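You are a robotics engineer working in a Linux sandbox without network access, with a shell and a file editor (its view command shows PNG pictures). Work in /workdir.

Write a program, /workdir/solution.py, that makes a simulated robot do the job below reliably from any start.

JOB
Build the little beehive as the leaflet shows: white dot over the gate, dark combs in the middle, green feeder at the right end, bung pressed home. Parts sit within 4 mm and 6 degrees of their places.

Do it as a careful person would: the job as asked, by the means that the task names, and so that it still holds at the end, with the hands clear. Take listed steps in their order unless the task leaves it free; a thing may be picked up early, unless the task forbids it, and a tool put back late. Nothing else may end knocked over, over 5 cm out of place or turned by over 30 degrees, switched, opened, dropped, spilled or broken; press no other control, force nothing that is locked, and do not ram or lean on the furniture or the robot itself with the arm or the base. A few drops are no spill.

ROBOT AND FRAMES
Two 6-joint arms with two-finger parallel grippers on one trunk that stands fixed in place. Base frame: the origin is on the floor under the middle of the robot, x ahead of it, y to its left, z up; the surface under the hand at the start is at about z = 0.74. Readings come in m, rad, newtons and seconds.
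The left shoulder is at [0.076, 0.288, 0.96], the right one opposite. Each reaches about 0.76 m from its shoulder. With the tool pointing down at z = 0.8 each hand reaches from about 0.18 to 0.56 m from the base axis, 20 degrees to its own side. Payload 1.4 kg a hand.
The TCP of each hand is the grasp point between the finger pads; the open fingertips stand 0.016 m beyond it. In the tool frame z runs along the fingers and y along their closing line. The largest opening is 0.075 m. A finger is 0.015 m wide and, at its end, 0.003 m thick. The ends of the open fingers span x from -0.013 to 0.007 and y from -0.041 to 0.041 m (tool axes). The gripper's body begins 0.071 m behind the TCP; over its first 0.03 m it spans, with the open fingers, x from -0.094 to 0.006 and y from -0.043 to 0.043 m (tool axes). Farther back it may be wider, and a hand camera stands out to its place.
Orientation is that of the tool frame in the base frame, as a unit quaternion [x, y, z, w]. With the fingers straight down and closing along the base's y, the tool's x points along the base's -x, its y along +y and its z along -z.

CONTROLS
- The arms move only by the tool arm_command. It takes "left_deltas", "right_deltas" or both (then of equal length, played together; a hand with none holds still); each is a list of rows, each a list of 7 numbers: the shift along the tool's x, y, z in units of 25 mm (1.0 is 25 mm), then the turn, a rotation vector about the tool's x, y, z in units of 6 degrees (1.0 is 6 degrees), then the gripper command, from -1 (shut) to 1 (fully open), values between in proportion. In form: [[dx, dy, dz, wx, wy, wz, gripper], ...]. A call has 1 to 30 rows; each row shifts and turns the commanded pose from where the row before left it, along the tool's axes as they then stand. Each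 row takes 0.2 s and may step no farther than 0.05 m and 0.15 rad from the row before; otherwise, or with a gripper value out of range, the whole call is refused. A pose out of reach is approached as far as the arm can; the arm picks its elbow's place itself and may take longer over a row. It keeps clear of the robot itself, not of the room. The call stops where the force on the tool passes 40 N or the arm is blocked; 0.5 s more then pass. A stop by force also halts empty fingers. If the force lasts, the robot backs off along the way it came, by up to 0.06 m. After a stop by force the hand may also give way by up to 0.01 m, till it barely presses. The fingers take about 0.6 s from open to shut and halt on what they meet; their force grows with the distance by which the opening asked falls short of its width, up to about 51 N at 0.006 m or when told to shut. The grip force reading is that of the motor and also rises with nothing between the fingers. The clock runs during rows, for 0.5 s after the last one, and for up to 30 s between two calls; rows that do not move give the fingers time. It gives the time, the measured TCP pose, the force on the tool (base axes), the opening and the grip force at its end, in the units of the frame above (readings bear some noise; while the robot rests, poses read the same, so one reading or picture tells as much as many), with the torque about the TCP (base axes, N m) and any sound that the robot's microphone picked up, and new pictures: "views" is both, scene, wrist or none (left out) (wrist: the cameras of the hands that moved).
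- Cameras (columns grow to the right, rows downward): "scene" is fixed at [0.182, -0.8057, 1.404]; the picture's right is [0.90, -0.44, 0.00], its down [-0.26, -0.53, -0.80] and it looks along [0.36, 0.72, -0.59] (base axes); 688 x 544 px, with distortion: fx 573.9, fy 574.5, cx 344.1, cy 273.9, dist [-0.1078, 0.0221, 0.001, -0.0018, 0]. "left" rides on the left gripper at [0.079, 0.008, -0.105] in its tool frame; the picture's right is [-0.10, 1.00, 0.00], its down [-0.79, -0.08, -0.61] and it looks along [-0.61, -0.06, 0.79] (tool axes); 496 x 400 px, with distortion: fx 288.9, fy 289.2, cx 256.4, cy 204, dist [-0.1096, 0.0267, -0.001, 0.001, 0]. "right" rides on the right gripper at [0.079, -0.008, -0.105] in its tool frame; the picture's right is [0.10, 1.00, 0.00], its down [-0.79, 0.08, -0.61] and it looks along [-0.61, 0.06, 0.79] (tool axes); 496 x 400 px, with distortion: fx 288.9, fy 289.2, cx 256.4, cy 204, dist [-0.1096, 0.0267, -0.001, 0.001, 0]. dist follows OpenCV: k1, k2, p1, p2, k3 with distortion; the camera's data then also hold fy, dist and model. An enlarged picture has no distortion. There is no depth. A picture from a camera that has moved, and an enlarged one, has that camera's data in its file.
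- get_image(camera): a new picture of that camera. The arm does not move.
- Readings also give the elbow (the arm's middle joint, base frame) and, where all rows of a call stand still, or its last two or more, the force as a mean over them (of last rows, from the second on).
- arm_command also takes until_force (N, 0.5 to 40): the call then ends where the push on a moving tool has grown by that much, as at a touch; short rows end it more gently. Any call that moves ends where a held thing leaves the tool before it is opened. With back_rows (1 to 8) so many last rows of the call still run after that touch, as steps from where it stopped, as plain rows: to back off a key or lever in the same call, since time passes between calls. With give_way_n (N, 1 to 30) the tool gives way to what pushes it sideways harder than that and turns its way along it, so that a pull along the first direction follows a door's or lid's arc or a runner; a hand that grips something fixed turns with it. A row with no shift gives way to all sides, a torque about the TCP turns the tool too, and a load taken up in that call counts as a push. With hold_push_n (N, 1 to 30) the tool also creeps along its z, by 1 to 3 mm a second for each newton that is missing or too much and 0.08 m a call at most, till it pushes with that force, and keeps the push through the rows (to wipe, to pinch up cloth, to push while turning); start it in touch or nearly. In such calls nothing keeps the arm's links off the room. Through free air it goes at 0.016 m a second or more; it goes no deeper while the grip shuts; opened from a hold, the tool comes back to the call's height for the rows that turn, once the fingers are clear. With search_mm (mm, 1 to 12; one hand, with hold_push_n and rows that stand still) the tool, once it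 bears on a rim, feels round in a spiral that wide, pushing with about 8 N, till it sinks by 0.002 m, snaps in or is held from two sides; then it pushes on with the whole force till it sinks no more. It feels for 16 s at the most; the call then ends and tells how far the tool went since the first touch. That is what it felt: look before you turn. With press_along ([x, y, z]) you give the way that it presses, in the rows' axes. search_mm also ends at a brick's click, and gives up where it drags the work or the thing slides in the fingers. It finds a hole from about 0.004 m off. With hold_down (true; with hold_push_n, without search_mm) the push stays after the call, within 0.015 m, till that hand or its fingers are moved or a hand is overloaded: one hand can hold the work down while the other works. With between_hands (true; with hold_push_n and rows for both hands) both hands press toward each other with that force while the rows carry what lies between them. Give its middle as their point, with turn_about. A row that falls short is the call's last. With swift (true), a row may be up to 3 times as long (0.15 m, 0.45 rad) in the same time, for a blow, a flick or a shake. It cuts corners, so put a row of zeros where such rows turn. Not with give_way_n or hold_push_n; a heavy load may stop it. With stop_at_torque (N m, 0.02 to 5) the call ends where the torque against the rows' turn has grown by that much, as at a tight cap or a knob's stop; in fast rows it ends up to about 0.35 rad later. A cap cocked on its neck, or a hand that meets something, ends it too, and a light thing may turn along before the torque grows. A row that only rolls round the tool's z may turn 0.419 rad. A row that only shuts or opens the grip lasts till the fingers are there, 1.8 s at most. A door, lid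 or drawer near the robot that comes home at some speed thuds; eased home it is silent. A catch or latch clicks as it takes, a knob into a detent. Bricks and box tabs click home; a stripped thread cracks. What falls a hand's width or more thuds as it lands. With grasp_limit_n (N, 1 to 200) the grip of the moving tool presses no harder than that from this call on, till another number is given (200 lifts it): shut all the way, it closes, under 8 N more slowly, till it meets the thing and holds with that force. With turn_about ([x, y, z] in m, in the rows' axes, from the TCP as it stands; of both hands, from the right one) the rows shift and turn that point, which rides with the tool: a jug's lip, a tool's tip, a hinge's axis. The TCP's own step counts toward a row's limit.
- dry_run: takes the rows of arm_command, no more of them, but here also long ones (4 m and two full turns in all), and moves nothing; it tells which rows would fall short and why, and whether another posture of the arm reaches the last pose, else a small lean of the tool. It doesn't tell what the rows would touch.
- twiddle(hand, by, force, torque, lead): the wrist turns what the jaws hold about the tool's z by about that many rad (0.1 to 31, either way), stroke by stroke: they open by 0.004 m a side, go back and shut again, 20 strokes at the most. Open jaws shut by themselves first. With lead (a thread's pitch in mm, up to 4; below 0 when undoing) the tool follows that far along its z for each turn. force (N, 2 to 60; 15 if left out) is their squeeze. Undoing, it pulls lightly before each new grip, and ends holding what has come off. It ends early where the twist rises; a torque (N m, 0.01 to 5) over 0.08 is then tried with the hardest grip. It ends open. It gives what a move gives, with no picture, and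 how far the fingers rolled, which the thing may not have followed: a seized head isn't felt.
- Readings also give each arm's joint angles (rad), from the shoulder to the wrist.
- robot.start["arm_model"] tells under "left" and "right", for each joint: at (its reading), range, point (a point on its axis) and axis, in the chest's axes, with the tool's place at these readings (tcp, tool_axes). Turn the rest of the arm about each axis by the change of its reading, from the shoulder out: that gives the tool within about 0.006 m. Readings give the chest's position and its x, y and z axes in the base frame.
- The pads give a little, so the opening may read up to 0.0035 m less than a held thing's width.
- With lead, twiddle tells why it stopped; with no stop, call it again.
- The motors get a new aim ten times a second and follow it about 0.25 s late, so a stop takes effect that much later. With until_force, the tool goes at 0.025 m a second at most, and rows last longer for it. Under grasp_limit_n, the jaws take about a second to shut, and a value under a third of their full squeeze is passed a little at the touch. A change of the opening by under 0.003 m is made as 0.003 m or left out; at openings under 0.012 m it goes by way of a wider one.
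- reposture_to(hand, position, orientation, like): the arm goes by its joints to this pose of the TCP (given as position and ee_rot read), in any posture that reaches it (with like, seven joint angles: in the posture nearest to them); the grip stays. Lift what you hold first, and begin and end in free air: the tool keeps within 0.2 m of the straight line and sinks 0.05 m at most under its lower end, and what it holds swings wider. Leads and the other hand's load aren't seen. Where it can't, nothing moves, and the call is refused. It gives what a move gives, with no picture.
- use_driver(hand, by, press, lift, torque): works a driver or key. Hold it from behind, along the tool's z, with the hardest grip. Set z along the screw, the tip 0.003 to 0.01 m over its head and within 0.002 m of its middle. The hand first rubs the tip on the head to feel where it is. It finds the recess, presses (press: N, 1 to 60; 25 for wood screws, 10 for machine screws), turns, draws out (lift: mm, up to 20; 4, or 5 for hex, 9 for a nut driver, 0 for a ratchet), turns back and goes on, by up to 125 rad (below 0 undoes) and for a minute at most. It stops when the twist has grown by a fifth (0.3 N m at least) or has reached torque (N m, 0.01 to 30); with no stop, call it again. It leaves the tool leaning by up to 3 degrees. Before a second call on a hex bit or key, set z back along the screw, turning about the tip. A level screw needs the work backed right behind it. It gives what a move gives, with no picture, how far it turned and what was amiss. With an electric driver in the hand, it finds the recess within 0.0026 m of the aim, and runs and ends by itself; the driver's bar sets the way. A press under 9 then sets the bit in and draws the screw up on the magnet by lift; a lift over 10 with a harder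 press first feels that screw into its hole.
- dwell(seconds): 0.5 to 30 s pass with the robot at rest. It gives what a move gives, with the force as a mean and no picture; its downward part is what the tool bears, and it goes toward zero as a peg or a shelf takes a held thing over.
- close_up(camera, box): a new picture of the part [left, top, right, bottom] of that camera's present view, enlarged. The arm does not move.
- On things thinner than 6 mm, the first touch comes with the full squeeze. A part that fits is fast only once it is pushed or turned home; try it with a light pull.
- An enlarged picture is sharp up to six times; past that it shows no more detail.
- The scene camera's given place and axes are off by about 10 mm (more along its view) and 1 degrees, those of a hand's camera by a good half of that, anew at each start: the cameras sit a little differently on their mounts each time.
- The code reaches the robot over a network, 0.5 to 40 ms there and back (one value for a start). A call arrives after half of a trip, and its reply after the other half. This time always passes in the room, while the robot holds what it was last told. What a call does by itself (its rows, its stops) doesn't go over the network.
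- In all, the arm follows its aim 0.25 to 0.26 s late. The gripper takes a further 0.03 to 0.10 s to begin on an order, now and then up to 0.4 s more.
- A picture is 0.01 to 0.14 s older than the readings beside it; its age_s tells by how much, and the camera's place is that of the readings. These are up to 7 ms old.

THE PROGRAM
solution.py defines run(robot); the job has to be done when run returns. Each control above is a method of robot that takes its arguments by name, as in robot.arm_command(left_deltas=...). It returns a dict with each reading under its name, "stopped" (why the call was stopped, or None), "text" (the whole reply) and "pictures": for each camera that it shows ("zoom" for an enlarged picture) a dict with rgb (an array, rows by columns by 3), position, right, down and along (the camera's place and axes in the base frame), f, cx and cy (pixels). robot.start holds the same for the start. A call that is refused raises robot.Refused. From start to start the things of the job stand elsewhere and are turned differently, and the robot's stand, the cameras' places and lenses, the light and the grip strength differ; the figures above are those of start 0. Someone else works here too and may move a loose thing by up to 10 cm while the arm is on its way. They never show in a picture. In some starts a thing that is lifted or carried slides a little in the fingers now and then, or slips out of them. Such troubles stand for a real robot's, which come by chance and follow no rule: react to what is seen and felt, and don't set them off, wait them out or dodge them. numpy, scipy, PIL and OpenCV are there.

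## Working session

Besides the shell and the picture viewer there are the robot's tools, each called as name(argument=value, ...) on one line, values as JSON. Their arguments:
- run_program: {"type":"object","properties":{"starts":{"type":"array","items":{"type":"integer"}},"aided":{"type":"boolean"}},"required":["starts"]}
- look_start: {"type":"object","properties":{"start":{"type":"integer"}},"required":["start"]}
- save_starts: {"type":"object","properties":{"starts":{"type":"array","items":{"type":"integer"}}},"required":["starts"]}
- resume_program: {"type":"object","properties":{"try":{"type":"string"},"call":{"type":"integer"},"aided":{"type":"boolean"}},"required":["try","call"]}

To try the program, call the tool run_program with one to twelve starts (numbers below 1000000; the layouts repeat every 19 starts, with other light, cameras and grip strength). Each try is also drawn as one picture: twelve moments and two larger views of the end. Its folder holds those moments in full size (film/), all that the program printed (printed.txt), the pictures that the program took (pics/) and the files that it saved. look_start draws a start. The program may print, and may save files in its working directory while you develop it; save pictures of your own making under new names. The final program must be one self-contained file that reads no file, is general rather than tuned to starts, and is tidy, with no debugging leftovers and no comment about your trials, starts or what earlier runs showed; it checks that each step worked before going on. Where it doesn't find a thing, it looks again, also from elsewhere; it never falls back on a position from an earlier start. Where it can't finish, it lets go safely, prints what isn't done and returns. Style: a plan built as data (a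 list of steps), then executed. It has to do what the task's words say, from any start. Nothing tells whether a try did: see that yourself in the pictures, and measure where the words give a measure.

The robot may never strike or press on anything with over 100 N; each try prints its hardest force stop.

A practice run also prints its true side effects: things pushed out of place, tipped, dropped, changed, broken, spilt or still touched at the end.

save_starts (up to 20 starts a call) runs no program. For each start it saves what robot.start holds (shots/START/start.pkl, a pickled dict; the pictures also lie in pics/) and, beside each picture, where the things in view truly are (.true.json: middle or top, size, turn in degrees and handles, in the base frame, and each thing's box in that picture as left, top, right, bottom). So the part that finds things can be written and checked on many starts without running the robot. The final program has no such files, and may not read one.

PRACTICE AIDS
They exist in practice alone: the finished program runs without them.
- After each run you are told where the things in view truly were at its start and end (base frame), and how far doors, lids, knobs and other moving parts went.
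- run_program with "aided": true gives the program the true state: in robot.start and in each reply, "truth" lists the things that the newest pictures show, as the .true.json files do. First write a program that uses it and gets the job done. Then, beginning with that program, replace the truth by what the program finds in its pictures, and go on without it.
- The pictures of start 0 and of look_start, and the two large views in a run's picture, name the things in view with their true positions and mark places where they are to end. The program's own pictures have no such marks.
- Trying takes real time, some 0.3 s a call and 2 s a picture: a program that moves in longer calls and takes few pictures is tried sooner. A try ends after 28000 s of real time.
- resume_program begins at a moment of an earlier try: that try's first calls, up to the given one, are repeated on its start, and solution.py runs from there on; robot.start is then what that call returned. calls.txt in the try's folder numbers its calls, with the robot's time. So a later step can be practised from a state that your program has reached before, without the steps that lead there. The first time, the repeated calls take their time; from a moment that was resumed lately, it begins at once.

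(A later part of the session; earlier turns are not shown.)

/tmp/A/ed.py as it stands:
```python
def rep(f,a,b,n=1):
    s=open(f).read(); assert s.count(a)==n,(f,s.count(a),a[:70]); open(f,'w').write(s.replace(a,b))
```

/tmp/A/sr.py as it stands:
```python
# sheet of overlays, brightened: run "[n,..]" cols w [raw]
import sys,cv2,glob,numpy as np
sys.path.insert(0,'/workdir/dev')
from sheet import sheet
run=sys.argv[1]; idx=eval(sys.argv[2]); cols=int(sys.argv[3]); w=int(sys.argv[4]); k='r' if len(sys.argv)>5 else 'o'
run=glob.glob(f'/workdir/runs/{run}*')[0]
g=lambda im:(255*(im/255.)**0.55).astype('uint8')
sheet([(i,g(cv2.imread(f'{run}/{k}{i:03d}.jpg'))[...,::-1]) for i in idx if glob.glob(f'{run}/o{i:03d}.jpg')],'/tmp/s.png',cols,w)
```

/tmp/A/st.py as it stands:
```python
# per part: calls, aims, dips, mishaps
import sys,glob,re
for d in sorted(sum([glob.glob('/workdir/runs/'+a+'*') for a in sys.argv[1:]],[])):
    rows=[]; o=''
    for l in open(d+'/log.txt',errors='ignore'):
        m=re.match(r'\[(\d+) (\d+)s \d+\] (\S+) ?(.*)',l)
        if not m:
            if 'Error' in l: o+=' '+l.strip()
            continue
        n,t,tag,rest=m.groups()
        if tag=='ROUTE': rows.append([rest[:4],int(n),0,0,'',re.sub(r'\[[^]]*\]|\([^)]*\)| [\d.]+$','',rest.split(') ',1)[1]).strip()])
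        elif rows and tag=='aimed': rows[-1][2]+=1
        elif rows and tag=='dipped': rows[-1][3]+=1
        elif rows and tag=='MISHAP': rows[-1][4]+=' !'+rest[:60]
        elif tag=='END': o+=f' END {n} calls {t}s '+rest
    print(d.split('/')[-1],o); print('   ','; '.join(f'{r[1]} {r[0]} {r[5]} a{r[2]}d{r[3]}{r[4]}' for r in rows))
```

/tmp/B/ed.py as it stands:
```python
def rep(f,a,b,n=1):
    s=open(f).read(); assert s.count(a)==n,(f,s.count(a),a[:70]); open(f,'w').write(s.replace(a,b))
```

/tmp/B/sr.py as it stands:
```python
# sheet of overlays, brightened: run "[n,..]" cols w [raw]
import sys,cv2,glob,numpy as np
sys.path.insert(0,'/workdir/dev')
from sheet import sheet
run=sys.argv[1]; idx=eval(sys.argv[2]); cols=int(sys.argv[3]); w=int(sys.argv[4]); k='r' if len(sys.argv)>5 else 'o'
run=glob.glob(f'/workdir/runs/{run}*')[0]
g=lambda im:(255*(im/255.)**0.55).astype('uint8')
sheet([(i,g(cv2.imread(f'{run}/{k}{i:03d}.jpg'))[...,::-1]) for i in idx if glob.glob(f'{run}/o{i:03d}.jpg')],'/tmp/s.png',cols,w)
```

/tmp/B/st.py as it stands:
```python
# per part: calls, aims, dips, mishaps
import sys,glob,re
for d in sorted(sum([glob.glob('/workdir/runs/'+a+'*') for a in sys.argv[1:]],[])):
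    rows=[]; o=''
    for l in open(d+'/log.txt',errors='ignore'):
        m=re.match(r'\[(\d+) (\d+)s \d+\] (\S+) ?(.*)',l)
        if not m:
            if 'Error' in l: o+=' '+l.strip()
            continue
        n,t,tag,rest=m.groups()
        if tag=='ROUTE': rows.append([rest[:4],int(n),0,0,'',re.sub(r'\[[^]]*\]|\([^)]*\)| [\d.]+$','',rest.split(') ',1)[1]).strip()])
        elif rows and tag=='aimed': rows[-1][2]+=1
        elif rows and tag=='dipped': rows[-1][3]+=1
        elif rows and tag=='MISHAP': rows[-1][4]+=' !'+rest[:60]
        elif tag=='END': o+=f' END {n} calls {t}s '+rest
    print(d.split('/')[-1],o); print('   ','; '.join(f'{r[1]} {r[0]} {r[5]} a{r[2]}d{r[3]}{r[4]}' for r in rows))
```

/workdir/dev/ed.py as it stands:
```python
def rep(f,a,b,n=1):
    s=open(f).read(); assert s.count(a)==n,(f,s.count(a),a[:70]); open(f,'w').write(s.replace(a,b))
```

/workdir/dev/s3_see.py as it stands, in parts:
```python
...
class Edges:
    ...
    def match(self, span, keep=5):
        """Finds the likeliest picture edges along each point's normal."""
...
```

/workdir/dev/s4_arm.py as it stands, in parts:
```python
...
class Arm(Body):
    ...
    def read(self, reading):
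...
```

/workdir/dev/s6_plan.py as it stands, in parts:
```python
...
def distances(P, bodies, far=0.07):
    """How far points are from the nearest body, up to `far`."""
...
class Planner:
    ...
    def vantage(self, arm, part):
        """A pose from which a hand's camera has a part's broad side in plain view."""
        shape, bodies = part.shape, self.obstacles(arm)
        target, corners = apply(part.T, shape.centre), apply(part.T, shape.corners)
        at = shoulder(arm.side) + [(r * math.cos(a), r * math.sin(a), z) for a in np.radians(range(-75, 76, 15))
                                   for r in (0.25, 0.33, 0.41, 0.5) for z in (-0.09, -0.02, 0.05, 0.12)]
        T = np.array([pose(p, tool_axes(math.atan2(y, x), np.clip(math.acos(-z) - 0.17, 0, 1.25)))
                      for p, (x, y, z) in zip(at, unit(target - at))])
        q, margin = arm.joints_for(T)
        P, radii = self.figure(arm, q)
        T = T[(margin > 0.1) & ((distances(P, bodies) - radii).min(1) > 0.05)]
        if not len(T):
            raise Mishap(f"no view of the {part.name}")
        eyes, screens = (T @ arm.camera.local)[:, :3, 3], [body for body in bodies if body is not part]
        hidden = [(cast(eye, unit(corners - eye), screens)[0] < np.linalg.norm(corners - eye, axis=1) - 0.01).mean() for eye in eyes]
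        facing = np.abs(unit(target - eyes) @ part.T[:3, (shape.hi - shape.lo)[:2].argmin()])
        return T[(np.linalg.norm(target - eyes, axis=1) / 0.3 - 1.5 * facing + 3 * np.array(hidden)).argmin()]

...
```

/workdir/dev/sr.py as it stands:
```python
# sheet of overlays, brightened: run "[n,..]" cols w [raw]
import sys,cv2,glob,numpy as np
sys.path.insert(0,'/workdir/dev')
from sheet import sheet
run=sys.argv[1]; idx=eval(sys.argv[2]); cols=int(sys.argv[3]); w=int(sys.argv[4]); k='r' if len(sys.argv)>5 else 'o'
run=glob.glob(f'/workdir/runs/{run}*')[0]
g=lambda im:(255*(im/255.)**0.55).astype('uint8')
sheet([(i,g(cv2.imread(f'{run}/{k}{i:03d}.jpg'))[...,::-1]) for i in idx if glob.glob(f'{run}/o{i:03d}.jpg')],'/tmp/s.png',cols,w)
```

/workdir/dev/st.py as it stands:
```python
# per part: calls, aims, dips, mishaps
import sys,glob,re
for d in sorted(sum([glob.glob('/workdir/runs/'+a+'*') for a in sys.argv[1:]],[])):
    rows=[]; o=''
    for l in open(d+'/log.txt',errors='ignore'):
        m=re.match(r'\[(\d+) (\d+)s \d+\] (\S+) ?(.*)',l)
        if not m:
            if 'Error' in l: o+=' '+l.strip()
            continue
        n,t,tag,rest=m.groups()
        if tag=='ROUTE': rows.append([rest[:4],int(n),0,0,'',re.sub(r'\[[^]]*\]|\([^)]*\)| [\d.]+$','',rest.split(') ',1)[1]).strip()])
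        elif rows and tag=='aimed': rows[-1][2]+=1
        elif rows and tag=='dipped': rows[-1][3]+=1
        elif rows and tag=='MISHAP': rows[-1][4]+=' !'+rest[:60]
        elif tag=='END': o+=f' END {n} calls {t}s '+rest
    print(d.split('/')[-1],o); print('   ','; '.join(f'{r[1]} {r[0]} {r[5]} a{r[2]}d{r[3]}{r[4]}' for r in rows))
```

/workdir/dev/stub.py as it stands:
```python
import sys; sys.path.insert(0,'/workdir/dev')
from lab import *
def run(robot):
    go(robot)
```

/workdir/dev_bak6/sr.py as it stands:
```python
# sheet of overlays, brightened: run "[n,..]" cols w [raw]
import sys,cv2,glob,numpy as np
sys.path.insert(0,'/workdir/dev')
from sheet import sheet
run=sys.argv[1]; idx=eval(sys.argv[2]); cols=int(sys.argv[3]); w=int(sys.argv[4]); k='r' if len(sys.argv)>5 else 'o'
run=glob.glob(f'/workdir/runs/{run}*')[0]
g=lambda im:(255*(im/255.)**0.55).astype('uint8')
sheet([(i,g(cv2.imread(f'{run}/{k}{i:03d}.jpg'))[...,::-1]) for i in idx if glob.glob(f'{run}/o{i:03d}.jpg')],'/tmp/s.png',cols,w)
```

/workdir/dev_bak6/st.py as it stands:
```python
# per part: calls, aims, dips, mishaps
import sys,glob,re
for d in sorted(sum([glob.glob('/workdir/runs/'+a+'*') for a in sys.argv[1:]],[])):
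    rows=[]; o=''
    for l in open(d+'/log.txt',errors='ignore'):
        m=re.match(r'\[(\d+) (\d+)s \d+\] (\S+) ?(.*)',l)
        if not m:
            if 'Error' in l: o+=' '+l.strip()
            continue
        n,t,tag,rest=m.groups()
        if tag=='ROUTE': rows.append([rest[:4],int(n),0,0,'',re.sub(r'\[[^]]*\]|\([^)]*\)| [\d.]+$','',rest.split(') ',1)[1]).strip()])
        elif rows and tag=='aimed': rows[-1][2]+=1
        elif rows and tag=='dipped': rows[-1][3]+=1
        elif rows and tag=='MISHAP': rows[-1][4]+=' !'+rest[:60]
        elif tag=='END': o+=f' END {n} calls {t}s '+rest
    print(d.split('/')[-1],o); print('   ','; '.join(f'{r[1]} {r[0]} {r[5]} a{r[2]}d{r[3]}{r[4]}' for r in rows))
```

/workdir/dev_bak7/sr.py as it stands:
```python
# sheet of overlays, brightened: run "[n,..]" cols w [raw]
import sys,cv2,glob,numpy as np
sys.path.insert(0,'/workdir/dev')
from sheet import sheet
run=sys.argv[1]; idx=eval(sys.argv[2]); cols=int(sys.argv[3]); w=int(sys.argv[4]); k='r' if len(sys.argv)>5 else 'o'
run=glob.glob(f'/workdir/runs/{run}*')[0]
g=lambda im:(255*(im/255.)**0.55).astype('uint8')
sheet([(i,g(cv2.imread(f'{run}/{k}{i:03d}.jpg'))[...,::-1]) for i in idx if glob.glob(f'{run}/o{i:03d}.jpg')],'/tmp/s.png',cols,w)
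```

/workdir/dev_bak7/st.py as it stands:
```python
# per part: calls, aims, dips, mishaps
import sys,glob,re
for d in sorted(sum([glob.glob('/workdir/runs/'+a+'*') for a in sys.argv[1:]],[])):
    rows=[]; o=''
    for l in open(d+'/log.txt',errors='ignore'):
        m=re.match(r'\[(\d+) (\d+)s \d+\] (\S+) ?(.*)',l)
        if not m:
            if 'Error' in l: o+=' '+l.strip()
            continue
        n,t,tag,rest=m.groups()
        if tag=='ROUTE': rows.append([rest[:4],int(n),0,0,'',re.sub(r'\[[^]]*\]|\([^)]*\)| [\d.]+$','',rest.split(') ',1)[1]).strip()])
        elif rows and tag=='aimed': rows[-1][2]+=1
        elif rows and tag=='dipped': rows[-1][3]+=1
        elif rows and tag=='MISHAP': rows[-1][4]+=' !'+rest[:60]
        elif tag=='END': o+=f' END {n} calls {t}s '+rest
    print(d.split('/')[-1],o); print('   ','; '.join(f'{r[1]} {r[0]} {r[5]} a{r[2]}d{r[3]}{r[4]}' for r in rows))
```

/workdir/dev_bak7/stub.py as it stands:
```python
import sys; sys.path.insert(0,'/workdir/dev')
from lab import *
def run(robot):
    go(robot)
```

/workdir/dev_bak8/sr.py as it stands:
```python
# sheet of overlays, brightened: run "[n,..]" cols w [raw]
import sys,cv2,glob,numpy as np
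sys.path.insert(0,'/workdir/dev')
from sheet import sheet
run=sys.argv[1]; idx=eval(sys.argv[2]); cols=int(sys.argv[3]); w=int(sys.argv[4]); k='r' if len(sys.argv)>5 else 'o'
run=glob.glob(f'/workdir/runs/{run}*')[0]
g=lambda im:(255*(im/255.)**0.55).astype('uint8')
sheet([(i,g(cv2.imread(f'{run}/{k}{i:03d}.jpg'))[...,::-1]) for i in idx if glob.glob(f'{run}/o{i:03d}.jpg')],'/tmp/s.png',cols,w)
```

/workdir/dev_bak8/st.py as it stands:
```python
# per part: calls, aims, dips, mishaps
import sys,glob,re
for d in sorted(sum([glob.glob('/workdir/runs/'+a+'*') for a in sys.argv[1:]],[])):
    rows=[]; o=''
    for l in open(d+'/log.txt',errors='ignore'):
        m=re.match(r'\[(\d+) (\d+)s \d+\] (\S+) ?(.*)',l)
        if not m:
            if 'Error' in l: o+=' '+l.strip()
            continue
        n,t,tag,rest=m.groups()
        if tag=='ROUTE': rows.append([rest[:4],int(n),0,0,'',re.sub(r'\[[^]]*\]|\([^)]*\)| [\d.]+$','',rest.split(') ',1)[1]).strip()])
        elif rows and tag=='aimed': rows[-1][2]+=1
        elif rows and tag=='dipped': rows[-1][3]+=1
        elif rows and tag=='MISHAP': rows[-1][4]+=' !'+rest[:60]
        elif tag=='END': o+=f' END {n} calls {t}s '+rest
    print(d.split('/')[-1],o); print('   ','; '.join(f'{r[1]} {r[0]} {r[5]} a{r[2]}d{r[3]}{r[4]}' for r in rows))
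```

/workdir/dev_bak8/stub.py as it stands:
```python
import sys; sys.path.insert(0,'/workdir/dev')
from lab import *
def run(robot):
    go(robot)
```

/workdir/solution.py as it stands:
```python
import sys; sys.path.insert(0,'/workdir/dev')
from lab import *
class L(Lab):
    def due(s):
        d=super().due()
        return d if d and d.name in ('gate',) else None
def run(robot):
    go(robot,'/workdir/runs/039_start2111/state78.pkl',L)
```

```bash
cd /workdir/dev; cut -c1-190 ../runs/040_start2111/log.txt | head -50; python3 sr.py 040_start2111 "[0,1,2,3,4,5,6,7]" 4 400
```

```text
[80 0s 6]   o0  
[80 0s 6] best of gate [6.2] 46 [-0. -0. -0. -0. -0.  0.]
[80 0s 6] best of gate [6.9 6.3 6.4 5.2 4.5 6.5 6.5 7.3 5.4] 49 [ 1.7  0.3 -4.3 -0.3 -6.4 -0.3]
[85 232s 15]   o2  
[85 232s 15] ROUTE gate (564,63,766,165) l25[0 0]>(564,63,759,165) 0.3
[90 246s 25]   o4  
[90 246s 25] best of gate [6.2] 48 [-0.  -0.1  0.   0.  -0.   0. ]
[90 246s 25] best of gate [6.5 6.1 6.4 4.7 4.4 5.4 6.2 7.1 5.4] 43 [  4.2  -0.1   1.2   0.4 -12.6  -0.4]
[94 254s 32] at grasp [-0.1 -0.7  0.4  0.  -0.1  0. ]
[95 256s 34] gap 0.007
[98 258s 38]   o6 gat:0.7/36/0.7 gate[-1.9  0.1  2.2  0.8 -0.8  0.9] 
[98 258s 38] best of gate [6.2] 39 [-0.  0.  0.  0. -0.  0.]
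[98 258s 38] best of gate [6.4] 39 [ 4.1 -0.3  1.2  0.3 -5.9 -0.1]
[101 260s 42]   o8 gat:0.7/36/0.7 
[101 260s 42] best of gate [6.3] 40 [-0.  0.  0.  0. -0.  0.]
[101 260s 42] best of gate [6.3] 42 [ 3.4 -0.1 -0.3  0.1 -6.4 -0.2]
[104 263s 46]   o10 gat:0.7/38/0.7 
[104 263s 46] best of gate [6.3] 40 [-0.  0.  0.  0. -0.  0.]
[104 263s 46] best of gate [6.5] 41 [ 3.1 -0.1  0.6 -0.4 -4.5 -0.5]
[105 265s 48] aimed [1.] [-3.  -0.2  9.5  0.3  0.2  0.2] | err [-5.3 -1.8  0.2] t11
[106 267s 50] dipped [ 2.2 -1.3 -6.4 -0.  -1.3  0.2] | err [-4.  -1.6 -1.7] t13
[107 268s 52] dipped [ 1.8 -1.2 -8.3  0.  -1.4  0.3] | err [-4.2 -2.4 -1.6] t13
[110 270s 56]   o12 gat:0.7/37/0.7 
[110 270s 56] best of gate [5.8] 35 [ 0.  0.  0.  0. -0.  0.]
[110 270s 56] best of gate [6.7] 43 [ 5.1 -1.   0.9 -0.7 -7.4  0.6]
[110 270s 56]   o14 gat:0.9/38/0.8 gate[ 0.9  0.1 -0.7 -0.  -2.  -0.2] 
[118 285s 70] aimed [1.3] [-2.3  1.2  6.8 -0.  -0.7  0.1] | err [-0.5 -1.2  0.6] t3
[120 285s 72]   o16 gat:0.8/35/0.7 
[120 285s 72] best of gate [6.5] 40 [-0. -0. -0. -0.  0. -0.]
[120 285s 72] best of gate [6.3] 40 [ 0.1  0.1 -0.2 -0.5 -0.4 -0.5]
[126 296s 80] aimed [1.] [-3.1  0.5  7.6 -0.2 -0.3  0.2] | err [ 0.8 -1.3  0.3] t2
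[127 297s 82] dipped [-0.5  0.3 -0.4 -0.2 -1.1  0.1] | err [ 1.  -1.  -1.6] t3
[128 299s 84] dipped [-2.2  0.8 -1.6 -0.2 -0.8  0.2] | err [ 1.5 -1.  -2.8] t2
[131 301s 87]   o18 gat:0.9/33/0.8 
[132 303s 89] aimed [0.8] [-1.4  0.7  5.7 -0.1  0.3 -0.1] | err [ 1.  -1.   0.5] t1
[133 305s 90] dipped [ 1.5 -0.1 -5.8 -0.1 -0.7 -0.1] | err [ 1.4 -1.2 -1. ] t2
[134 306s 91] dipped [  1.8   0.2 -14.   -0.3  -1.   -0.1] | err [ 1.7 -0.9 -1.2] t2
[135 308s 93] down [ 0.5 -0.6  1.7 -0.2 -0.4  0. ] | err [ 1.  -1.1 -0. ] t2
[136 309s 94] pressed [ 1.4  0.1 -1.   0.  -0.6 -0.1] | err [ 1.8 -0.5 -2.7] t2
[141 314s 100]   o20  
[141 314s 100] left [ 0.1  0.4 -0.4 -0.8  0.1  0.2] | err [-0.1 -0.2 -1.1] t0
[144 328s 109] END ['box', 'comb', 'comb', 'foundation', 'foundation', 'foundation', 'feeder', 'crown board', 'bung', 'roof']
[144 328s 109] robot calls took 100
```

View /tmp/s.png

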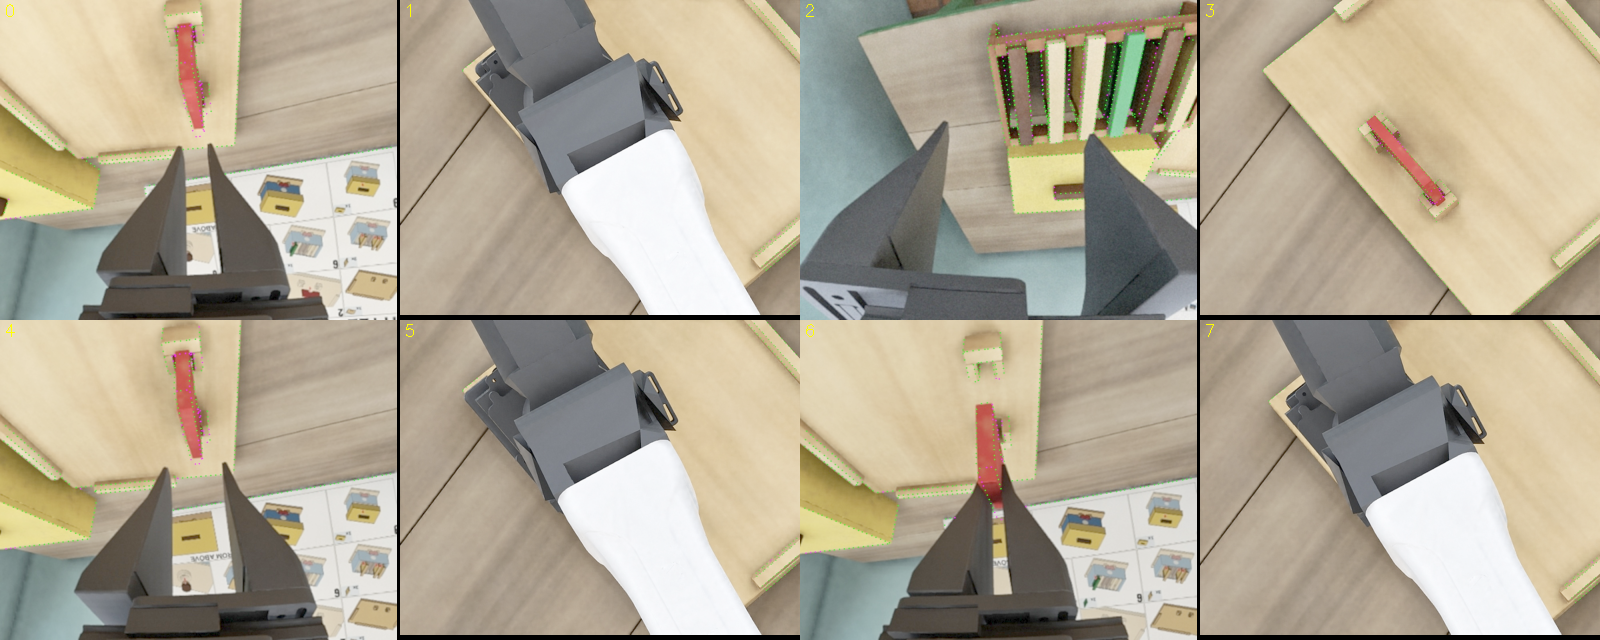

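```bash
cd /workdir/dev; python3 - <<'E'
from ed import rep
rep('s6_plan.py','((distances(P, bodies) - radii).min(1) > 0.05)]','((distances(P, bodies, 0.11) - radii).min(1) > 0.045)]')
E
cat /tmp/t57.txt | cut -c1-230
```

```text
0 (566,-28,740,-99) | flo l25s>0 | gat r25>0 | box l54>3 | com r54>1 | com r54>1 | fou l62>3 | fou r62>2 | fou r45>1 | fee r35>1 | cro l45>1 | bun r45>1 | roo r70~15>9
1 (508,14,740,93) | flo l45s>2 | gat l54>2 | box l12>0 | com r35>1 | com r45>1 | fou r25>1 | fou r35>1 | fou r45>1 | fee r54>2 | cro l25>0 | bun r35>1 | roo r62>4
2 (527,7,740,-101) | flo l25s>0 | gat l12>0 | box l54>4 | com r54>1 | com r45>1 | fou l62>2 | fou r62>3 | fou r45>1 | fee r35>1 | cro l35>1 | bun l45>1 | roo r54~-28>8
3 (653,7,740,132) | flo l45s>l54s>14 | gat l62>6 | box l62>6 | com r62>3 | com r62>3 | fou r62>3 | fou r62>2 | fou r54>2 | fee r54>2 | cro l54>3 | bun r54>1 | roo r70=l62>13
4 (572,43,740,125) | flo l35s>2 | gat l45>1 | box l54>l45>17 | com r45>1 | com r45>1 | fou r45>1 | fou r45>1 | fou r45>1 | fee r45>1 | cro l35>1 | bun l45>1 | roo r62~50=l45>22
5 (574,7,740,-97) | flo l25s>0 | gat l35>1 | box l35>4 | com r62>2 | com r54>1 | fou l54>1 | fou r62>4 | fou r54>1 | fee r45>1 | cro l45>1 | bun l45>1 | roo r70>4
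6 (609,31,740,-75) | flo l25s>0 | gat l35>1 | box l54>2 | com r62>2 | com r54>2 | fou l54>2 | fou r62>3 | fou r54>2 | fee r54>2 | cro l45>1 | bun l54>1 | roo r62~15=l70>21
7 (542,177,740,-77) | flo l12s>0 | gat l12>0 | box l45>4 | com l35>1 | com r62>4 | fou l25>0 | fou l54>2 | fou r62>3 | fee l45>1 | cro l25>0 | bun l25>0 | roo l70~15>10
8 (613,-23,740,-43) | flo l54>14 | gat l45>1 | box l62>3 | com r54>1 | com r54>2 | fou r54>1 | fou r54>1 | fou r54>3 | fee r54>5 | cro l54>3 | bun r54>1 | roo r70=l54>13
9 (517,77,740,-92) | flo l12s>0 | gat l12>0 | box l45>4 | com l54>1 | com r54>2 | fou l35>1 | fou r62>5 | fou r45>1 | fee r45>1 | cro l25>1 | bun l35>1 | roo r70>4
10 (506,210,740,-108) | flo l12s>0 | gat l12>0 | box l35>1 | com l25>0 | com r45=l54>11 | fou l25>0 | fou l45>1 | fou l62>2 | fee l35>1 | cro l25>0 | bun l45>1 | roo r70>3
```

resume_program(try="039_start2111", call=78, aided=true)

```text
start 2111: the program ran to its end; ended at 331 s after 59 calls; force stops 0; side effects: none; picture: runs/041_start2111/film.png
truly, at the start (base frame, m): hive floor middle [0.616, 0.057, 0.758], turned -80.0 degrees; entrance gate middle [0.412, 0.152, 0.765], turned -94.0 degrees; hive box middle [0.713, 0.446, 0.795], turned -137.0 degrees; foundation frame middle [0.404, -0.167, 0.797], turned -91.0 degrees; foundation frame middle [0.402, -0.29, 0.797], turned -91.0 degrees; comb frame middle [0.404, -0.208, 0.797], turned -91.0 degrees; comb frame middle [0.401, -0.372, 0.797], turned -91.0 degrees; foundation frame middle [0.402, -0.331, 0.797], turned -91.0 degrees; frame feeder middle [0.403, -0.249, 0.797], turned -91.0 degrees; crown board middle [0.471, 0.355, 0.752], turned -98.0 degrees; hive roof middle [0.619, -0.284, 0.785], turned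 -94.0 degrees; cork bung middle [0.368, -0.006, 0.755], turned -134.0 degrees; gate block middle [0.412, 0.152, 0.748], turned -94.0 degrees; frame rack middle [0.403, -0.27, 0.789], turned -91.0 degrees
truly, at the end (base frame, m): hive floor middle [0.546, -0.003, 0.758], turned 165.0 degrees; entrance gate middle [0.562, 0.062, 0.778], turned -14.0 degrees; hive box middle [0.713, 0.446, 0.795], turned -137.0 degrees; foundation frame middle [0.404, -0.167, 0.797], turned -91.0 degrees; foundation frame middle [0.402, -0.29, 0.797], turned -91.0 degrees; comb frame middle [0.404, -0.208, 0.797], turned -91.0 degrees; comb frame middle [0.401, -0.372, 0.797], turned -91.0 degrees; foundation frame middle [0.402, -0.331, 0.797], turned -91.0 degrees; frame feeder middle [0.403, -0.249, 0.797], turned -91.0 degrees; crown board middle [0.471, 0.355, 0.752], turned -98.0 degrees; hive roof middle [0.619, -0.284, 0.785], turned -94.0 degrees; cork bung middle [0.368, -0.006, 0.755], turned -134.0 degrees; frame rack middle [0.403, -0.27, 0.789], turned -91.0 degrees; gate block middle [0.412, 0.152, 0.748], turned -94.0 degrees
Not done: box, comb, comb, foundation, foundation, foundation, feeder, crown board, bung, roof
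```

```bash
cd /workdir/dev; cut -c1-190 ../runs/041_start2111/log.txt | grep -v "best of gate .[0-9.]*\] " | head -40; python3 sr.py 041_start2111 "[0,1,2,3,4,5,6,7]" 4 400
```

```text
[81 222s 10]   o0 fou:0.3/12/0.4 fee:0.2/12/0.4 com:0.2/13/0.4 fou:0.3/15/0.4 gat:0.6/89/0.4 gate[ 0.9  0.5 -0.3 -0.3 -1.7 -0. ] 
[81 222s 10] best of gate [6.7 7.  6.7 6.7 6.7 6.7 6.9 6.9 5.3] 104 [  4.    0.1  -1.1  -0.  -11.2  -0.3]
[81 222s 10]   o2 fou:0.2/12/0.3 fee:0.2/12/0.4 com:0.2/13/0.4 fou:0.3/15/0.4 
[87 244s 29]   o4  
[89 253s 35] ROUTE gate (559,64,767,165) l45[0 0]>(564,63,759,165) 0.9
[94 267s 46]   o6  
[95 270s 47] at grasp [-0.3  0.4 -0.6 -0.2 -0.1 -0. ]
[96 271s 48] gap 0.007
[99 273s 51]   o8 gat:0.8/33/0.8 
[102 276s 57]   o10 gat:0.7/36/0.7 
[105 279s 62]   o12 gat:0.8/37/0.8 
[106 281s 64] aimed [0.6] [-2.2  0.   7.3  0.1  0.4  0. ] | err [-2.4 -1.  -2. ] t1
[107 283s 65] dipped [ 1.2 -0.9 -3.5 -0.  -0.7  0. ] | err [-1.5 -1.4 -3.7] t1
[108 284s 67] dipped [ 1.5 -0.7 -4.6 -0.1 -0.7  0. ] | err [-1.3 -1.1 -4.9] t1
[111 286s 71]   o14 gat:0.8/33/0.8 
[113 290s 75] aimed [0.3] [-2.2  0.8  6.7  0.4  0.3  0.1] | err [-2.4 -0.3 -1.5] t1
[114 292s 77] dipped [ 0.7 -0.2 -3.5  0.2 -0.6  0.1] | err [-1.9 -0.8 -3.7] t1
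[115 293s 79] dipped [ 0.8 -0.  -4.4  0.1 -0.6  0.1] | err [-0.9 -0.3 -4.6] t1
[118 295s 82]   o16 gat:0.8/33/0.8 
[119 297s 84] aimed [0.5] [-2.2  1.   7.3  0.2  0.2 -0.2] | err [-1.8 -0.3 -0.9] t1
[120 299s 86] dipped [ 1.   0.2 -3.5  0.  -0.7 -0.2] | err [-2.1 -0.8 -2.7] t1
[121 300s 88] dipped [ 1.1  0.2 -4.2  0.  -0.8 -0.2] | err [-1.  -0.5 -3.4] t1
[124 302s 93]   o18 gat:0.8/33/0.8 
[126 306s 97] aimed [0.5] [-2.7  0.7  8.5 -0.1  0.5  0.1] | err [-2.4  0.3 -0.7] t1
[127 308s 100] dipped [ 1.9  0.5 -9.5 -0.3 -0.9  0. ] | err [-1.3  0.4 -2.7] t1
[128 310s 103] down [-0.1  0.5 -0.4 -0.   0.  -0.1] | err [-1.5  0.4 -1.1] t0
[129 311s 105] pressed [ 1.   1.1 -3.2  0.2 -0.2 -0.2] | err [-0.5  0.9 -3.9] t0
[134 316s 111]   o20  
[134 316s 111] left [-0.   0.2 -1.  -0.2  0.2  0.1] | err [-1.2 -0.9 -1.6] t0
[137 331s 122] END ['box', 'comb', 'comb', 'foundation', 'foundation', 'foundation', 'feeder', 'crown board', 'bung', 'roof']
[137 331s 122] robot calls took 113
```

View /tmp/s.png

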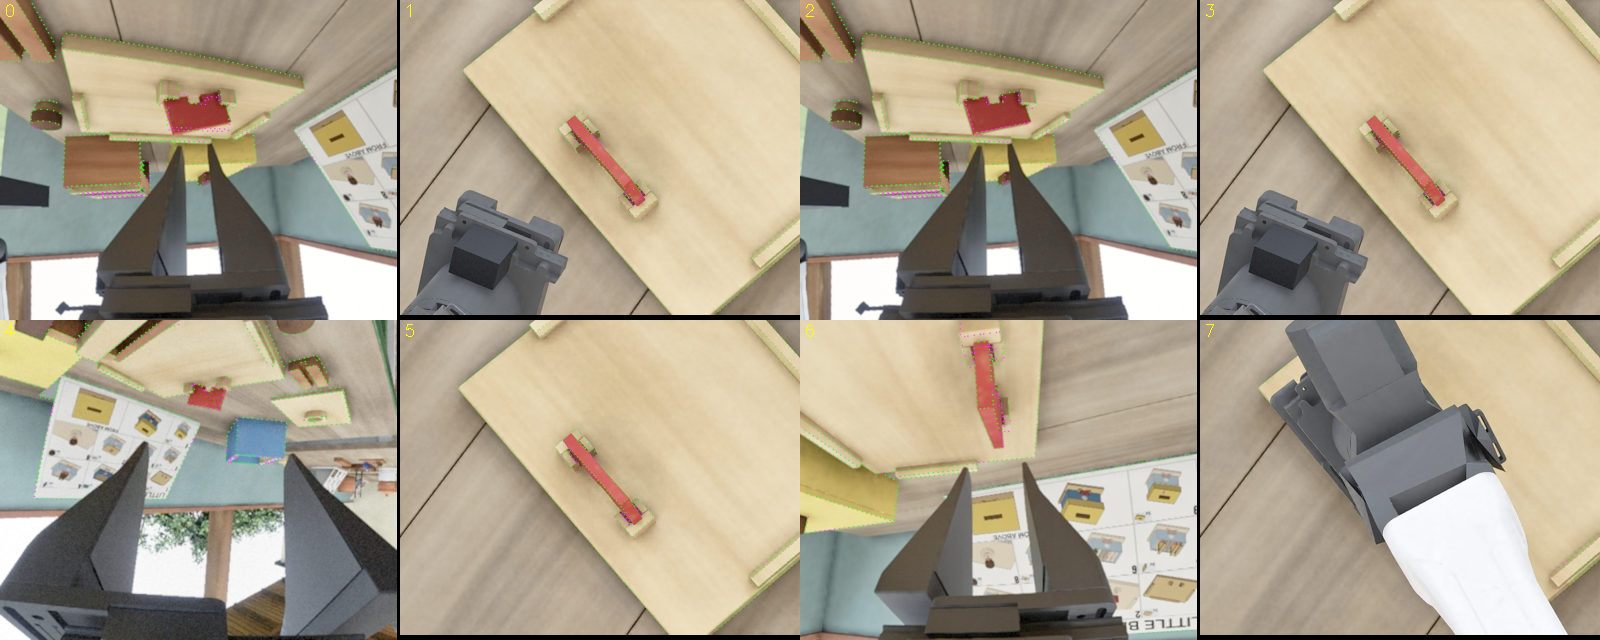

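```bash
cd /workdir/dev; cat > /tmp/a6.py <<'E'
import glob,re,collections,math
import numpy as np
S=collections.defaultdict(list)
for d in sorted(glob.glob('/workdir/runs/0[23]*')):
    try: L=open(d+'/log.txt',errors='ignore').read().split('\n')
    except: continue
    if int(d.split('/')[-1][:3])<26: continue
    name=None; seen=set()
    for l in L:
        m=re.match(r'\[(\d+) \d+s \d+\] (\S+) ?(.*)',l)
        if not m: continue
        n,tag,rest=m.groups()
        if tag=='ROUTE':
            name=rest[:4]; mm=re.findall(r'([lr])(\d+)s?\[[^]]*\][^>=]*>\((-?\d+),(-?\d+),\d+,(-?\d+)\)',rest)
            if not mm: name=None; continue
            h,lean,x,y,yaw=mm[-1]; az=math.atan2(int(y)-(288 if h=='l' else -288),int(x)-76); first=True; rn=n
        if tag=='aimed' and name and first and '| err [' in rest and (name not in seen or name in('comb','foun')):
            e=[float(x) for x in re.findall(r'-?\d+\.?\d*',rest.split('|')[1])]
            a=math.radians(int(yaw))-az
            if name=='gate': S[name].append((e[0]*np.sign(math.cos(a)),e[1],e[2],int(lean)))
            if name in('comb','foun','feed'): S[name].append((e[1]*np.sign(-math.sin(a))*(1 if abs(math.sin(a))>.3 else np.nan),e[0],e[2],int(lean)))
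            first=False; seen.add(name)
for k,v in S.items():
    v=np.array(v); print(k,len(v),np.nanmean(v,0).round(2),np.nanstd(v,0).round(2))
print(np.array(S['gate'])[:,[0,2,3]].T)
E
python3 /tmp/a6.py; cat /tmp/t57.txt | tail -8 | cut -c1-230
```

```text
gate 25 [ 0.32 -0.17 -0.46 35.48] [ 0.72  0.73  0.46 14.39]
comb 49 [-0.26 -0.12  0.15 51.61] [0.59 0.6  1.01 7.13]
foun 72 [-4.000e-02 -1.300e-01  1.300e-01  5.411e+01] [0.59 0.7  0.62 8.97]
feed 24 [-0.35 -0.06  0.97 49.83] [0.56 0.67 0.41 9.38]
[[-1.1  0.5 -0.7  0.7 -0.7  0.2  0.3 -0.6  0.4  1.3  0.9  0.3  0.4  1.6
   0.1  0.2 -0.   0.  -0.   0.8  0.5  0.9  2.2 -0.3 -0. ]
 [-1.3  0.  -0.1 -0.  -0.7 -1.4 -0.2 -0.3  0.4 -0.3 -0.5 -0.  -0.7  0.2
  -0.9 -0.1 -0.4 -0.2 -0.7 -0.8 -0.6 -0.1 -1.3 -0.7 -0.8]
 [45.  12.  25.  12.  35.  45.  35.  12.  25.  54.  54.  45.  54.  35.
  54.  35.  35.  12.  54.  54.  25.  25.  25.  45.  35. ]]
8 (613,-23,740,-43) | flo l54>14 | gat l45>1 | box l62>3 | com r54>1 | com r54>2 | fou r54>1 | fou r54>1 | fou r54>3 | fee r54>5 | cro l54>3 | bun r54>1 | roo r70=l54>13
9 (517,77,740,-92) | flo l12s>0 | gat l12>0 | box l45>4 | com l54>1 | com r54>2 | fou l35>1 | fou r62>5 | fou r45>1 | fee r45>1 | cro l25>1 | bun l35>1 | roo r70>4
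10 (506,210,740,-108) | flo l12s>0 | gat l12>0 | box l35>1 | com l25>0 | com r45=l54>11 | fou l25>0 | fou l45>1 | fou l62>2 | fee l35>1 | cro l25>0 | bun l45>1 | roo r70>3
11 (520,-6,740,-92) | flo l12s>0 | gat r12>0 | box l35>1 | com r45>1 | com r45>1 | fou r62>2 | fou r54>2 | fou r35>1 | fee r35>1 | cro l35>1 | bun r35>1 | roo r62~15>13
12 (597,79,740,123) | flo l35s>2 | gat l45>2 | box l54>2 | com r54>1 | com r54>1 | fou r54>2 | fou r54>1 | fou r54>1 | fee r54>2 | cro l35>1 | bun l45>1 | roo r70~15=l45>15
13 (535,-65,740,-106) | flo l35>10 | gat r12>0 | box l62>6 | com r45>1 | com r45>1 | fou r62>2 | fou r54>1 | fou r35>1 | fee r25>0 | cro l45>1 | bun r35>1 | roo r62~-28>10
14 (502,12,740,-99) | flo l12s>0 | gat l12>0 | box l12>2 | com r54>1 | com r45>1 | fou l62>4 | fou r54>2 | fou r35>1 | fee r35>1 | cro l35>1 | bun l35>1 | roo r54~15>11
15 (539,43,740,157) | flo l25s>0 | gat l25>0 | box l45>4 | com r54>1 | com r45>1 | fou r62>2 | fou r54>1 | fou r45>1 | fee r35>1 | cro l35>1 | bun l45>1 | roo r70~-28>16
```

```bash
cd /workdir/dev; cp stub.py ../solution.py; sleep 120; tail -3 /tmp/t57.txt | cut -c1-230
```

```text
16 (646,14,740,-116) | flo l35s>1 | gat l12>r45>12 | box l70>l70>24 | com l62>5 | com r45=l54>11 | fou l62>2 | fou r45=l62>10 | fou r70>5 | fee r62>3 | cro l54>4 | bun l54>3 | roo r70~50>16
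17 (643,-19,740,-46) | flo r35s>l45s>14 | gat l54>1 | box l54>2 | com r62>2 | com r62>2 | fou r54>2 | fou r54>2 | fou r62>3 | fee r62>4 | cro l54>6 | bun r54>2 | roo r70~50=l62>25
18 (613,-71,740,147) | flo l45s>1 | gat l54>1 | box l54>2 | com r62>2 | com r45>1 | fou r62>3 | fou r62>2 | fou r45>1 | fee r35>1 | cro l54>5 | bun r45>1 | roo r70~15>9
```

run_program(starts=[2113,2111,2117,2122,2125,2115], aided=true)

```text
start 2113: the program ran to its end; ended at 1016 s after 505 calls; force stops 0; side effects: none; picture: runs/042_start2113/film.png
truly, at the start (base frame, m): hive floor middle [0.67, 0.003, 0.758], turned 98.0 degrees; entrance gate middle [0.472, 0.191, 0.765], turned -118.0 degrees; hive box middle [0.699, 0.332, 0.795], turned 70.0 degrees; foundation frame middle [0.462, -0.134, 0.797], turned -93.0 degrees; foundation frame middle [0.456, -0.256, 0.797], turned -93.0 degrees; comb frame middle [0.46, -0.175, 0.797], turned -93.0 degrees; comb frame middle [0.451, -0.338, 0.797], turned -93.0 degrees; foundation frame middle [0.453, -0.297, 0.797], turned -93.0 degrees; frame feeder middle [0.458, -0.215, 0.797], turned -93.0 degrees; crown board middle [0.471, 0.385, 0.752], turned -80.0 degrees; hive roof middle [0.702, -0.339, 0.785], turned 90.0 degrees; cork bung middle [0.437, -0.005, 0.755], turned 174.0 degrees; gate block middle [0.472, 0.191, 0.748], turned -118.0 degrees; frame rack middle [0.457, -0.236, 0.789], turned -93.0 degrees
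truly, at the end (base frame, m): hive floor middle [0.591, 0.035, 0.758], turned 119.0 degrees; hive box middle [0.577, 0.027, 0.813], turned 119.0 degrees; hive roof middle [0.577, 0.025, 0.901], turned -62.0 degrees; gate block middle [0.471, 0.191, 0.748], turned -118.0 degrees; frame rack middle [0.458, -0.236, 0.789], turned -93.0 degrees
The beehive is built.

start 2111: the program ran to its end; ended at 1136 s after 516 calls; force stops 0; side effects: none; picture: runs/042_start2111/film.png
truly, at the start (base frame, m): hive floor middle [0.616, 0.057, 0.758], turned -80.0 degrees; entrance gate middle [0.412, 0.152, 0.765], turned -94.0 degrees; hive box middle [0.713, 0.446, 0.795], turned -137.0 degrees; foundation frame middle [0.404, -0.167, 0.797], turned -91.0 degrees; foundation frame middle [0.402, -0.29, 0.797], turned -91.0 degrees; comb frame middle [0.404, -0.208, 0.797], turned -91.0 degrees; comb frame middle [0.401, -0.372, 0.797], turned -91.0 degrees; foundation frame middle [0.402, -0.331, 0.797], turned -91.0 degrees; frame feeder middle [0.403, -0.249, 0.797], turned -91.0 degrees; crown board middle [0.471, 0.355, 0.752], turned -98.0 degrees; hive roof middle [0.619, -0.284, 0.785], turned -94.0 degrees; cork bung middle [0.368, -0.006, 0.755], turned -134.0 degrees; gate block middle [0.412, 0.152, 0.748], turned -94.0 degrees; frame rack middle [0.403, -0.27, 0.789], turned -91.0 degrees
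truly, at the end (base frame, m): hive floor middle [0.535, 0.013, 0.758], turned -95.0 degrees; entrance gate middle [0.468, 0.019, 0.778], turned -95.0 degrees; hive box middle [0.552, 0.011, 0.813], turned -96.0 degrees; hive roof middle [0.554, 0.011, 0.901], turned -95.0 degrees; frame rack middle [0.396, -0.271, 0.789], turned -91.0 degrees; gate block middle [0.412, 0.152, 0.748], turned -95.0 degrees
The beehive is built.

start 2117: the program ran to its end; ended at 1195 s after 582 calls; force stops 0; side effects: none; picture: runs/042_start2117/film.png
truly, at the start (base frame, m): hive floor middle [0.664, 0.054, 0.758], turned -88.0 degrees; entrance gate middle [0.48, 0.104, 0.765], turned -88.0 degrees; hive box middle [0.737, 0.383, 0.795], turned 59.0 degrees; foundation frame middle [0.526, -0.189, 0.797], turned -93.0 degrees; foundation frame middle [0.52, -0.312, 0.797], turned -93.0 degrees; comb frame middle [0.524, -0.23, 0.797], turned -93.0 degrees; comb frame middle [0.516, -0.394, 0.797], turned -93.0 degrees; foundation frame middle [0.518, -0.353, 0.797], turned -93.0 degrees; frame feeder middle [0.522, -0.271, 0.797], turned -93.0 degrees; crown board middle [0.528, 0.34, 0.752], turned -90.0 degrees; hive roof middle [0.785, -0.306, 0.785], turned 175.0 degrees; cork bung middle [0.478, -0.085, 0.755], turned 69.0 degrees; gate block middle [0.48, 0.104, 0.748], turned -88.0 degrees; frame rack middle [0.521, -0.292, 0.789], turned -93.0 degrees
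truly, at the end (base frame, m): hive floor middle [0.619, -0.022, 0.758], turned -45.0 degrees; entrance gate middle [0.571, -0.07, 0.778], turned -45.0 degrees; hive box middle [0.631, -0.01, 0.813], turned -45.0 degrees; hive roof middle [0.632, -0.008, 0.901], turned -45.0 degrees; frame rack middle [0.498, -0.287, 0.789], turned -91.0 degrees; gate block middle [0.48, 0.104, 0.748], turned -88.0 degrees
The beehive is built.

start 2122: the program ran to its end; ended at 813 s after 406 calls; force stops 0; side effects: none; picture: runs/042_start2122/film.png
truly, at the start (base frame, m): hive floor middle [0.6, -0.007, 0.758], turned -16.0 degrees; entrance gate middle [0.392, 0.012, 0.765], turned -62.0 degrees; hive box middle [0.714, 0.358, 0.795], turned -103.0 degrees; foundation frame middle [0.434, -0.235, 0.797], turned -94.0 degrees; foundation frame middle [0.424, -0.358, 0.797], turned -94.0 degrees; comb frame middle [0.431, -0.276, 0.797], turned -94.0 degrees; comb frame middle [0.418, -0.44, 0.797], turned -94.0 degrees; foundation frame middle [0.421, -0.399, 0.797], turned -94.0 degrees; frame feeder middle [0.427, -0.317, 0.797], turned -94.0 degrees; crown board middle [0.46, 0.356, 0.752], turned -122.0 degrees; hive roof middle [0.711, -0.42, 0.785], turned -124.0 degrees; cork bung middle [0.372, -0.096, 0.755], turned -130.0 degrees; gate block middle [0.392, 0.012, 0.748], turned -62.0 degrees; frame rack middle [0.426, -0.338, 0.789], turned -94.0 degrees
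truly, at the end (base frame, m): hive floor middle [0.539, -0.064, 0.758], turned -105.0 degrees; entrance gate middle [0.474, -0.048, 0.778], turned -105.0 degrees; hive box middle [0.556, -0.068, 0.813], turned -105.0 degrees; crown board middle [0.556, -0.069, 0.88], turned -104.0 degrees; hive roof middle [0.556, -0.068, 0.901], turned -104.0 degrees; frame rack middle [0.428, -0.338, 0.789], turned -94.0 degrees; gate block middle [0.389, 0.011, 0.748], turned -62.0 degrees
The beehive is built.

start 2125: the program ran to its end; ended at 1246 s after 576 calls; force stops 0; side effects: none; picture: runs/042_start2125/film.png
truly, at the start (base frame, m): hive floor middle [0.697, 0.105, 0.758], turned -96.0 degrees; entrance gate middle [0.533, 0.147, 0.765], turned -95.0 degrees; hive box middle [0.723, 0.486, 0.795], turned 74.0 degrees; foundation frame middle [0.534, -0.143, 0.797], turned -98.0 degrees; foundation frame middle [0.517, -0.265, 0.797], turned -98.0 degrees; comb frame middle [0.528, -0.184, 0.797], turned -98.0 degrees; comb frame middle [0.506, -0.346, 0.797], turned -98.0 degrees; foundation frame middle [0.512, -0.306, 0.797], turned -98.0 degrees; frame feeder middle [0.523, -0.225, 0.797], turned -98.0 degrees; crown board middle [0.512, 0.395, 0.752], turned -91.0 degrees; hive roof middle [0.749, -0.342, 0.785], turned -84.0 degrees; cork bung middle [0.5, 0.026, 0.755], turned 134.0 degrees; gate block middle [0.533, 0.147, 0.748], turned -95.0 degrees; frame rack middle [0.52, -0.245, 0.789], turned -98.0 degrees
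truly, at the end (base frame, m): hive floor middle [0.648, 0.031, 0.758], turned -112.0 degrees; entrance gate middle [0.585, 0.056, 0.778], turned 68.0 degrees; hive box middle [0.664, 0.024, 0.813], turned -112.0 degrees; crown board middle [0.665, 0.025, 0.88], turned -112.0 degrees; hive roof middle [0.666, 0.025, 0.901], turned 68.0 degrees; cork bung middle [0.665, 0.025, 0.893], turned 81.0 degrees; gate block middle [0.532, 0.147, 0.748], turned -95.0 degrees
The beehive is built.

start 2115: the program ran to its end; ended at 1089 s after 510 calls; force stops 0; side effects: none; picture: runs/042_start2115/film.png
truly, at the start (base frame, m): hive floor middle [0.616, 0.04, 0.758], turned -83.0 degrees; entrance gate middle [0.446, 0.116, 0.765], turned -87.0 degrees; hive box middle [0.707, 0.456, 0.795], turned 13.0 degrees; foundation frame middle [0.403, -0.16, 0.797], turned -90.0 degrees; foundation frame middle [0.403, -0.283, 0.797], turned -90.0 degrees; comb frame middle [0.403, -0.201, 0.797], turned -90.0 degrees; comb frame middle [0.403, -0.365, 0.797], turned -90.0 degrees; foundation frame middle [0.403, -0.324, 0.797], turned -90.0 degrees; frame feeder middle [0.403, -0.242, 0.797], turned -90.0 degrees; crown board middle [0.462, 0.406, 0.752], turned -82.0 degrees; hive roof middle [0.6, -0.27, 0.785], turned -79.0 degrees; cork bung middle [0.42, -0.024, 0.755], turned -63.0 degrees; frame rack middle [0.403, -0.262, 0.789], turned -90.0 degrees; gate block middle [0.446, 0.116, 0.748], turned -87.0 degrees
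truly, at the end (base frame, m): hive floor middle [0.606, 0.017, 0.758], turned -74.0 degrees; entrance gate middle [0.541, -0.001, 0.778], turned -74.0 degrees; hive box middle [0.622, 0.021, 0.813], turned -75.0 degrees; hive roof middle [0.624, 0.02, 0.901], turned 105.0 degrees; gate block middle [0.444, 0.116, 0.748], turned -88.0 degrees
The beehive is built.
```

```bash
cd /workdir/dev; python3 st.py 042
```

```text
042_start2111  END 516 calls 1136s []
    34 floo l35s> a0d0 !the floor is not where it was; 47 floo l12s> a0d0; 65 gate l12> a1d1; 92 box  l54> a1d1; 119 comb r54> a0d0 !stopped in row 5 (right hand): the held thing left the tool;; 146 comb r54> a2d3; 177 comb r45> a2d3; 209 foun r62> a4d4; 260 foun r62> a3d3; 295 foun r45> a2d2; 323 feed r35> a2d2; 353 crow l35> a1d1; 380 bung l35> a1d1; 415 roof r54~-40> a0d0; 429 roof > a0d0 !out of reach; 440 roof =l70> a0d0 !out of reach; 468 roof =r62> a4d2
042_start2113  END 505 calls 1016s []
    45 floo l35s> a0d0; 63 gate l54> a1d1; 88 box  l45>l54> a0d0; 111 box  l54> a1d1; 142 comb r45> a2d2; 172 comb r45> a2d3; 204 foun r45> a2d2; 236 foun r45> a2d2; 270 foun r54> a2d3; 308 feed r54> a2d4; 342 crow l45> a1d1; 371 bung l45> a1d2; 413 roof r54~50=l54> a0d0; 432 roof =l54> a3d2
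042_start2115  END 510 calls 1089s []
    30 floo l35s> a0d0; 48 gate l35> a1d2; 77 box  l54> a1d1; 105 comb r54> a3d4; 150 comb r54> a2d3; 184 foun r62> a2d3; 216 foun r54> a2d4; 250 foun r54> a2d2; 281 feed r54> a0d0 !stopped in row 5 (right hand): the held thing left the tool;; 308 feed r45> a2d3; 339 crow l45> a1d1; 368 bung l54> a1d1; 405 roof r54~15=l70> a2d2; 471 roof l70> a2d3
042_start2117  END 582 calls 1195s []
    37 floo r45s>l45> a0d0; 56 floo l45> a0d0; 84 gate l54> a1d2; 110 box  l62> a1d1; 136 comb r54> a2d3; 170 comb r54> a2d4; 202 foun r54> a3d6; 244 foun r54> a4d3; 289 foun r54> a2d4; 321 feed r54> a4d4; 376 crow l54> a2d1; 413 bung r54> a1d2; 452 roof r70=l62> a0d0 !the fingers missed the roof; 482 roof =l62> a3d2; 545 roof l70> a3d2
042_start2122  END 406 calls 813s []
    31 floo r45> a0d0; 51 gate r12> a1d1; 76 box  l62> a1d1; 110 comb r45> a2d3; 148 comb r45> a2d3; 177 foun r62> a3d2; 213 foun r54> a2d2; 243 foun r35> a2d2; 274 feed r25> a2d2; 302 crow l45> a1d1; 330 bung r35> a1d1; 369 roof r70~-15> a3d2
042_start2125  END 576 calls 1246s []
    32 floo l35s> a0d0; 56 floo l35s> a0d0; 74 gate l12>r54> a0d0; 94 gate r54> a1d2; 124 box  l70>l62> a0d0; 148 box  l62> a1d1; 180 comb r45=l54> a2d3; 233 comb l62> a2d2; 261 foun r45=l54> a3d4; 319 foun r45=l54> a2d2; 373 foun l62> a2d3; 409 feed r62> a2d2; 441 crow l54> a1d1; 469 bung l62> a1d1; 507 roof r70~50> a0d0 !the fingers missed the roof; 536 roof r70~28> a3d2
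```

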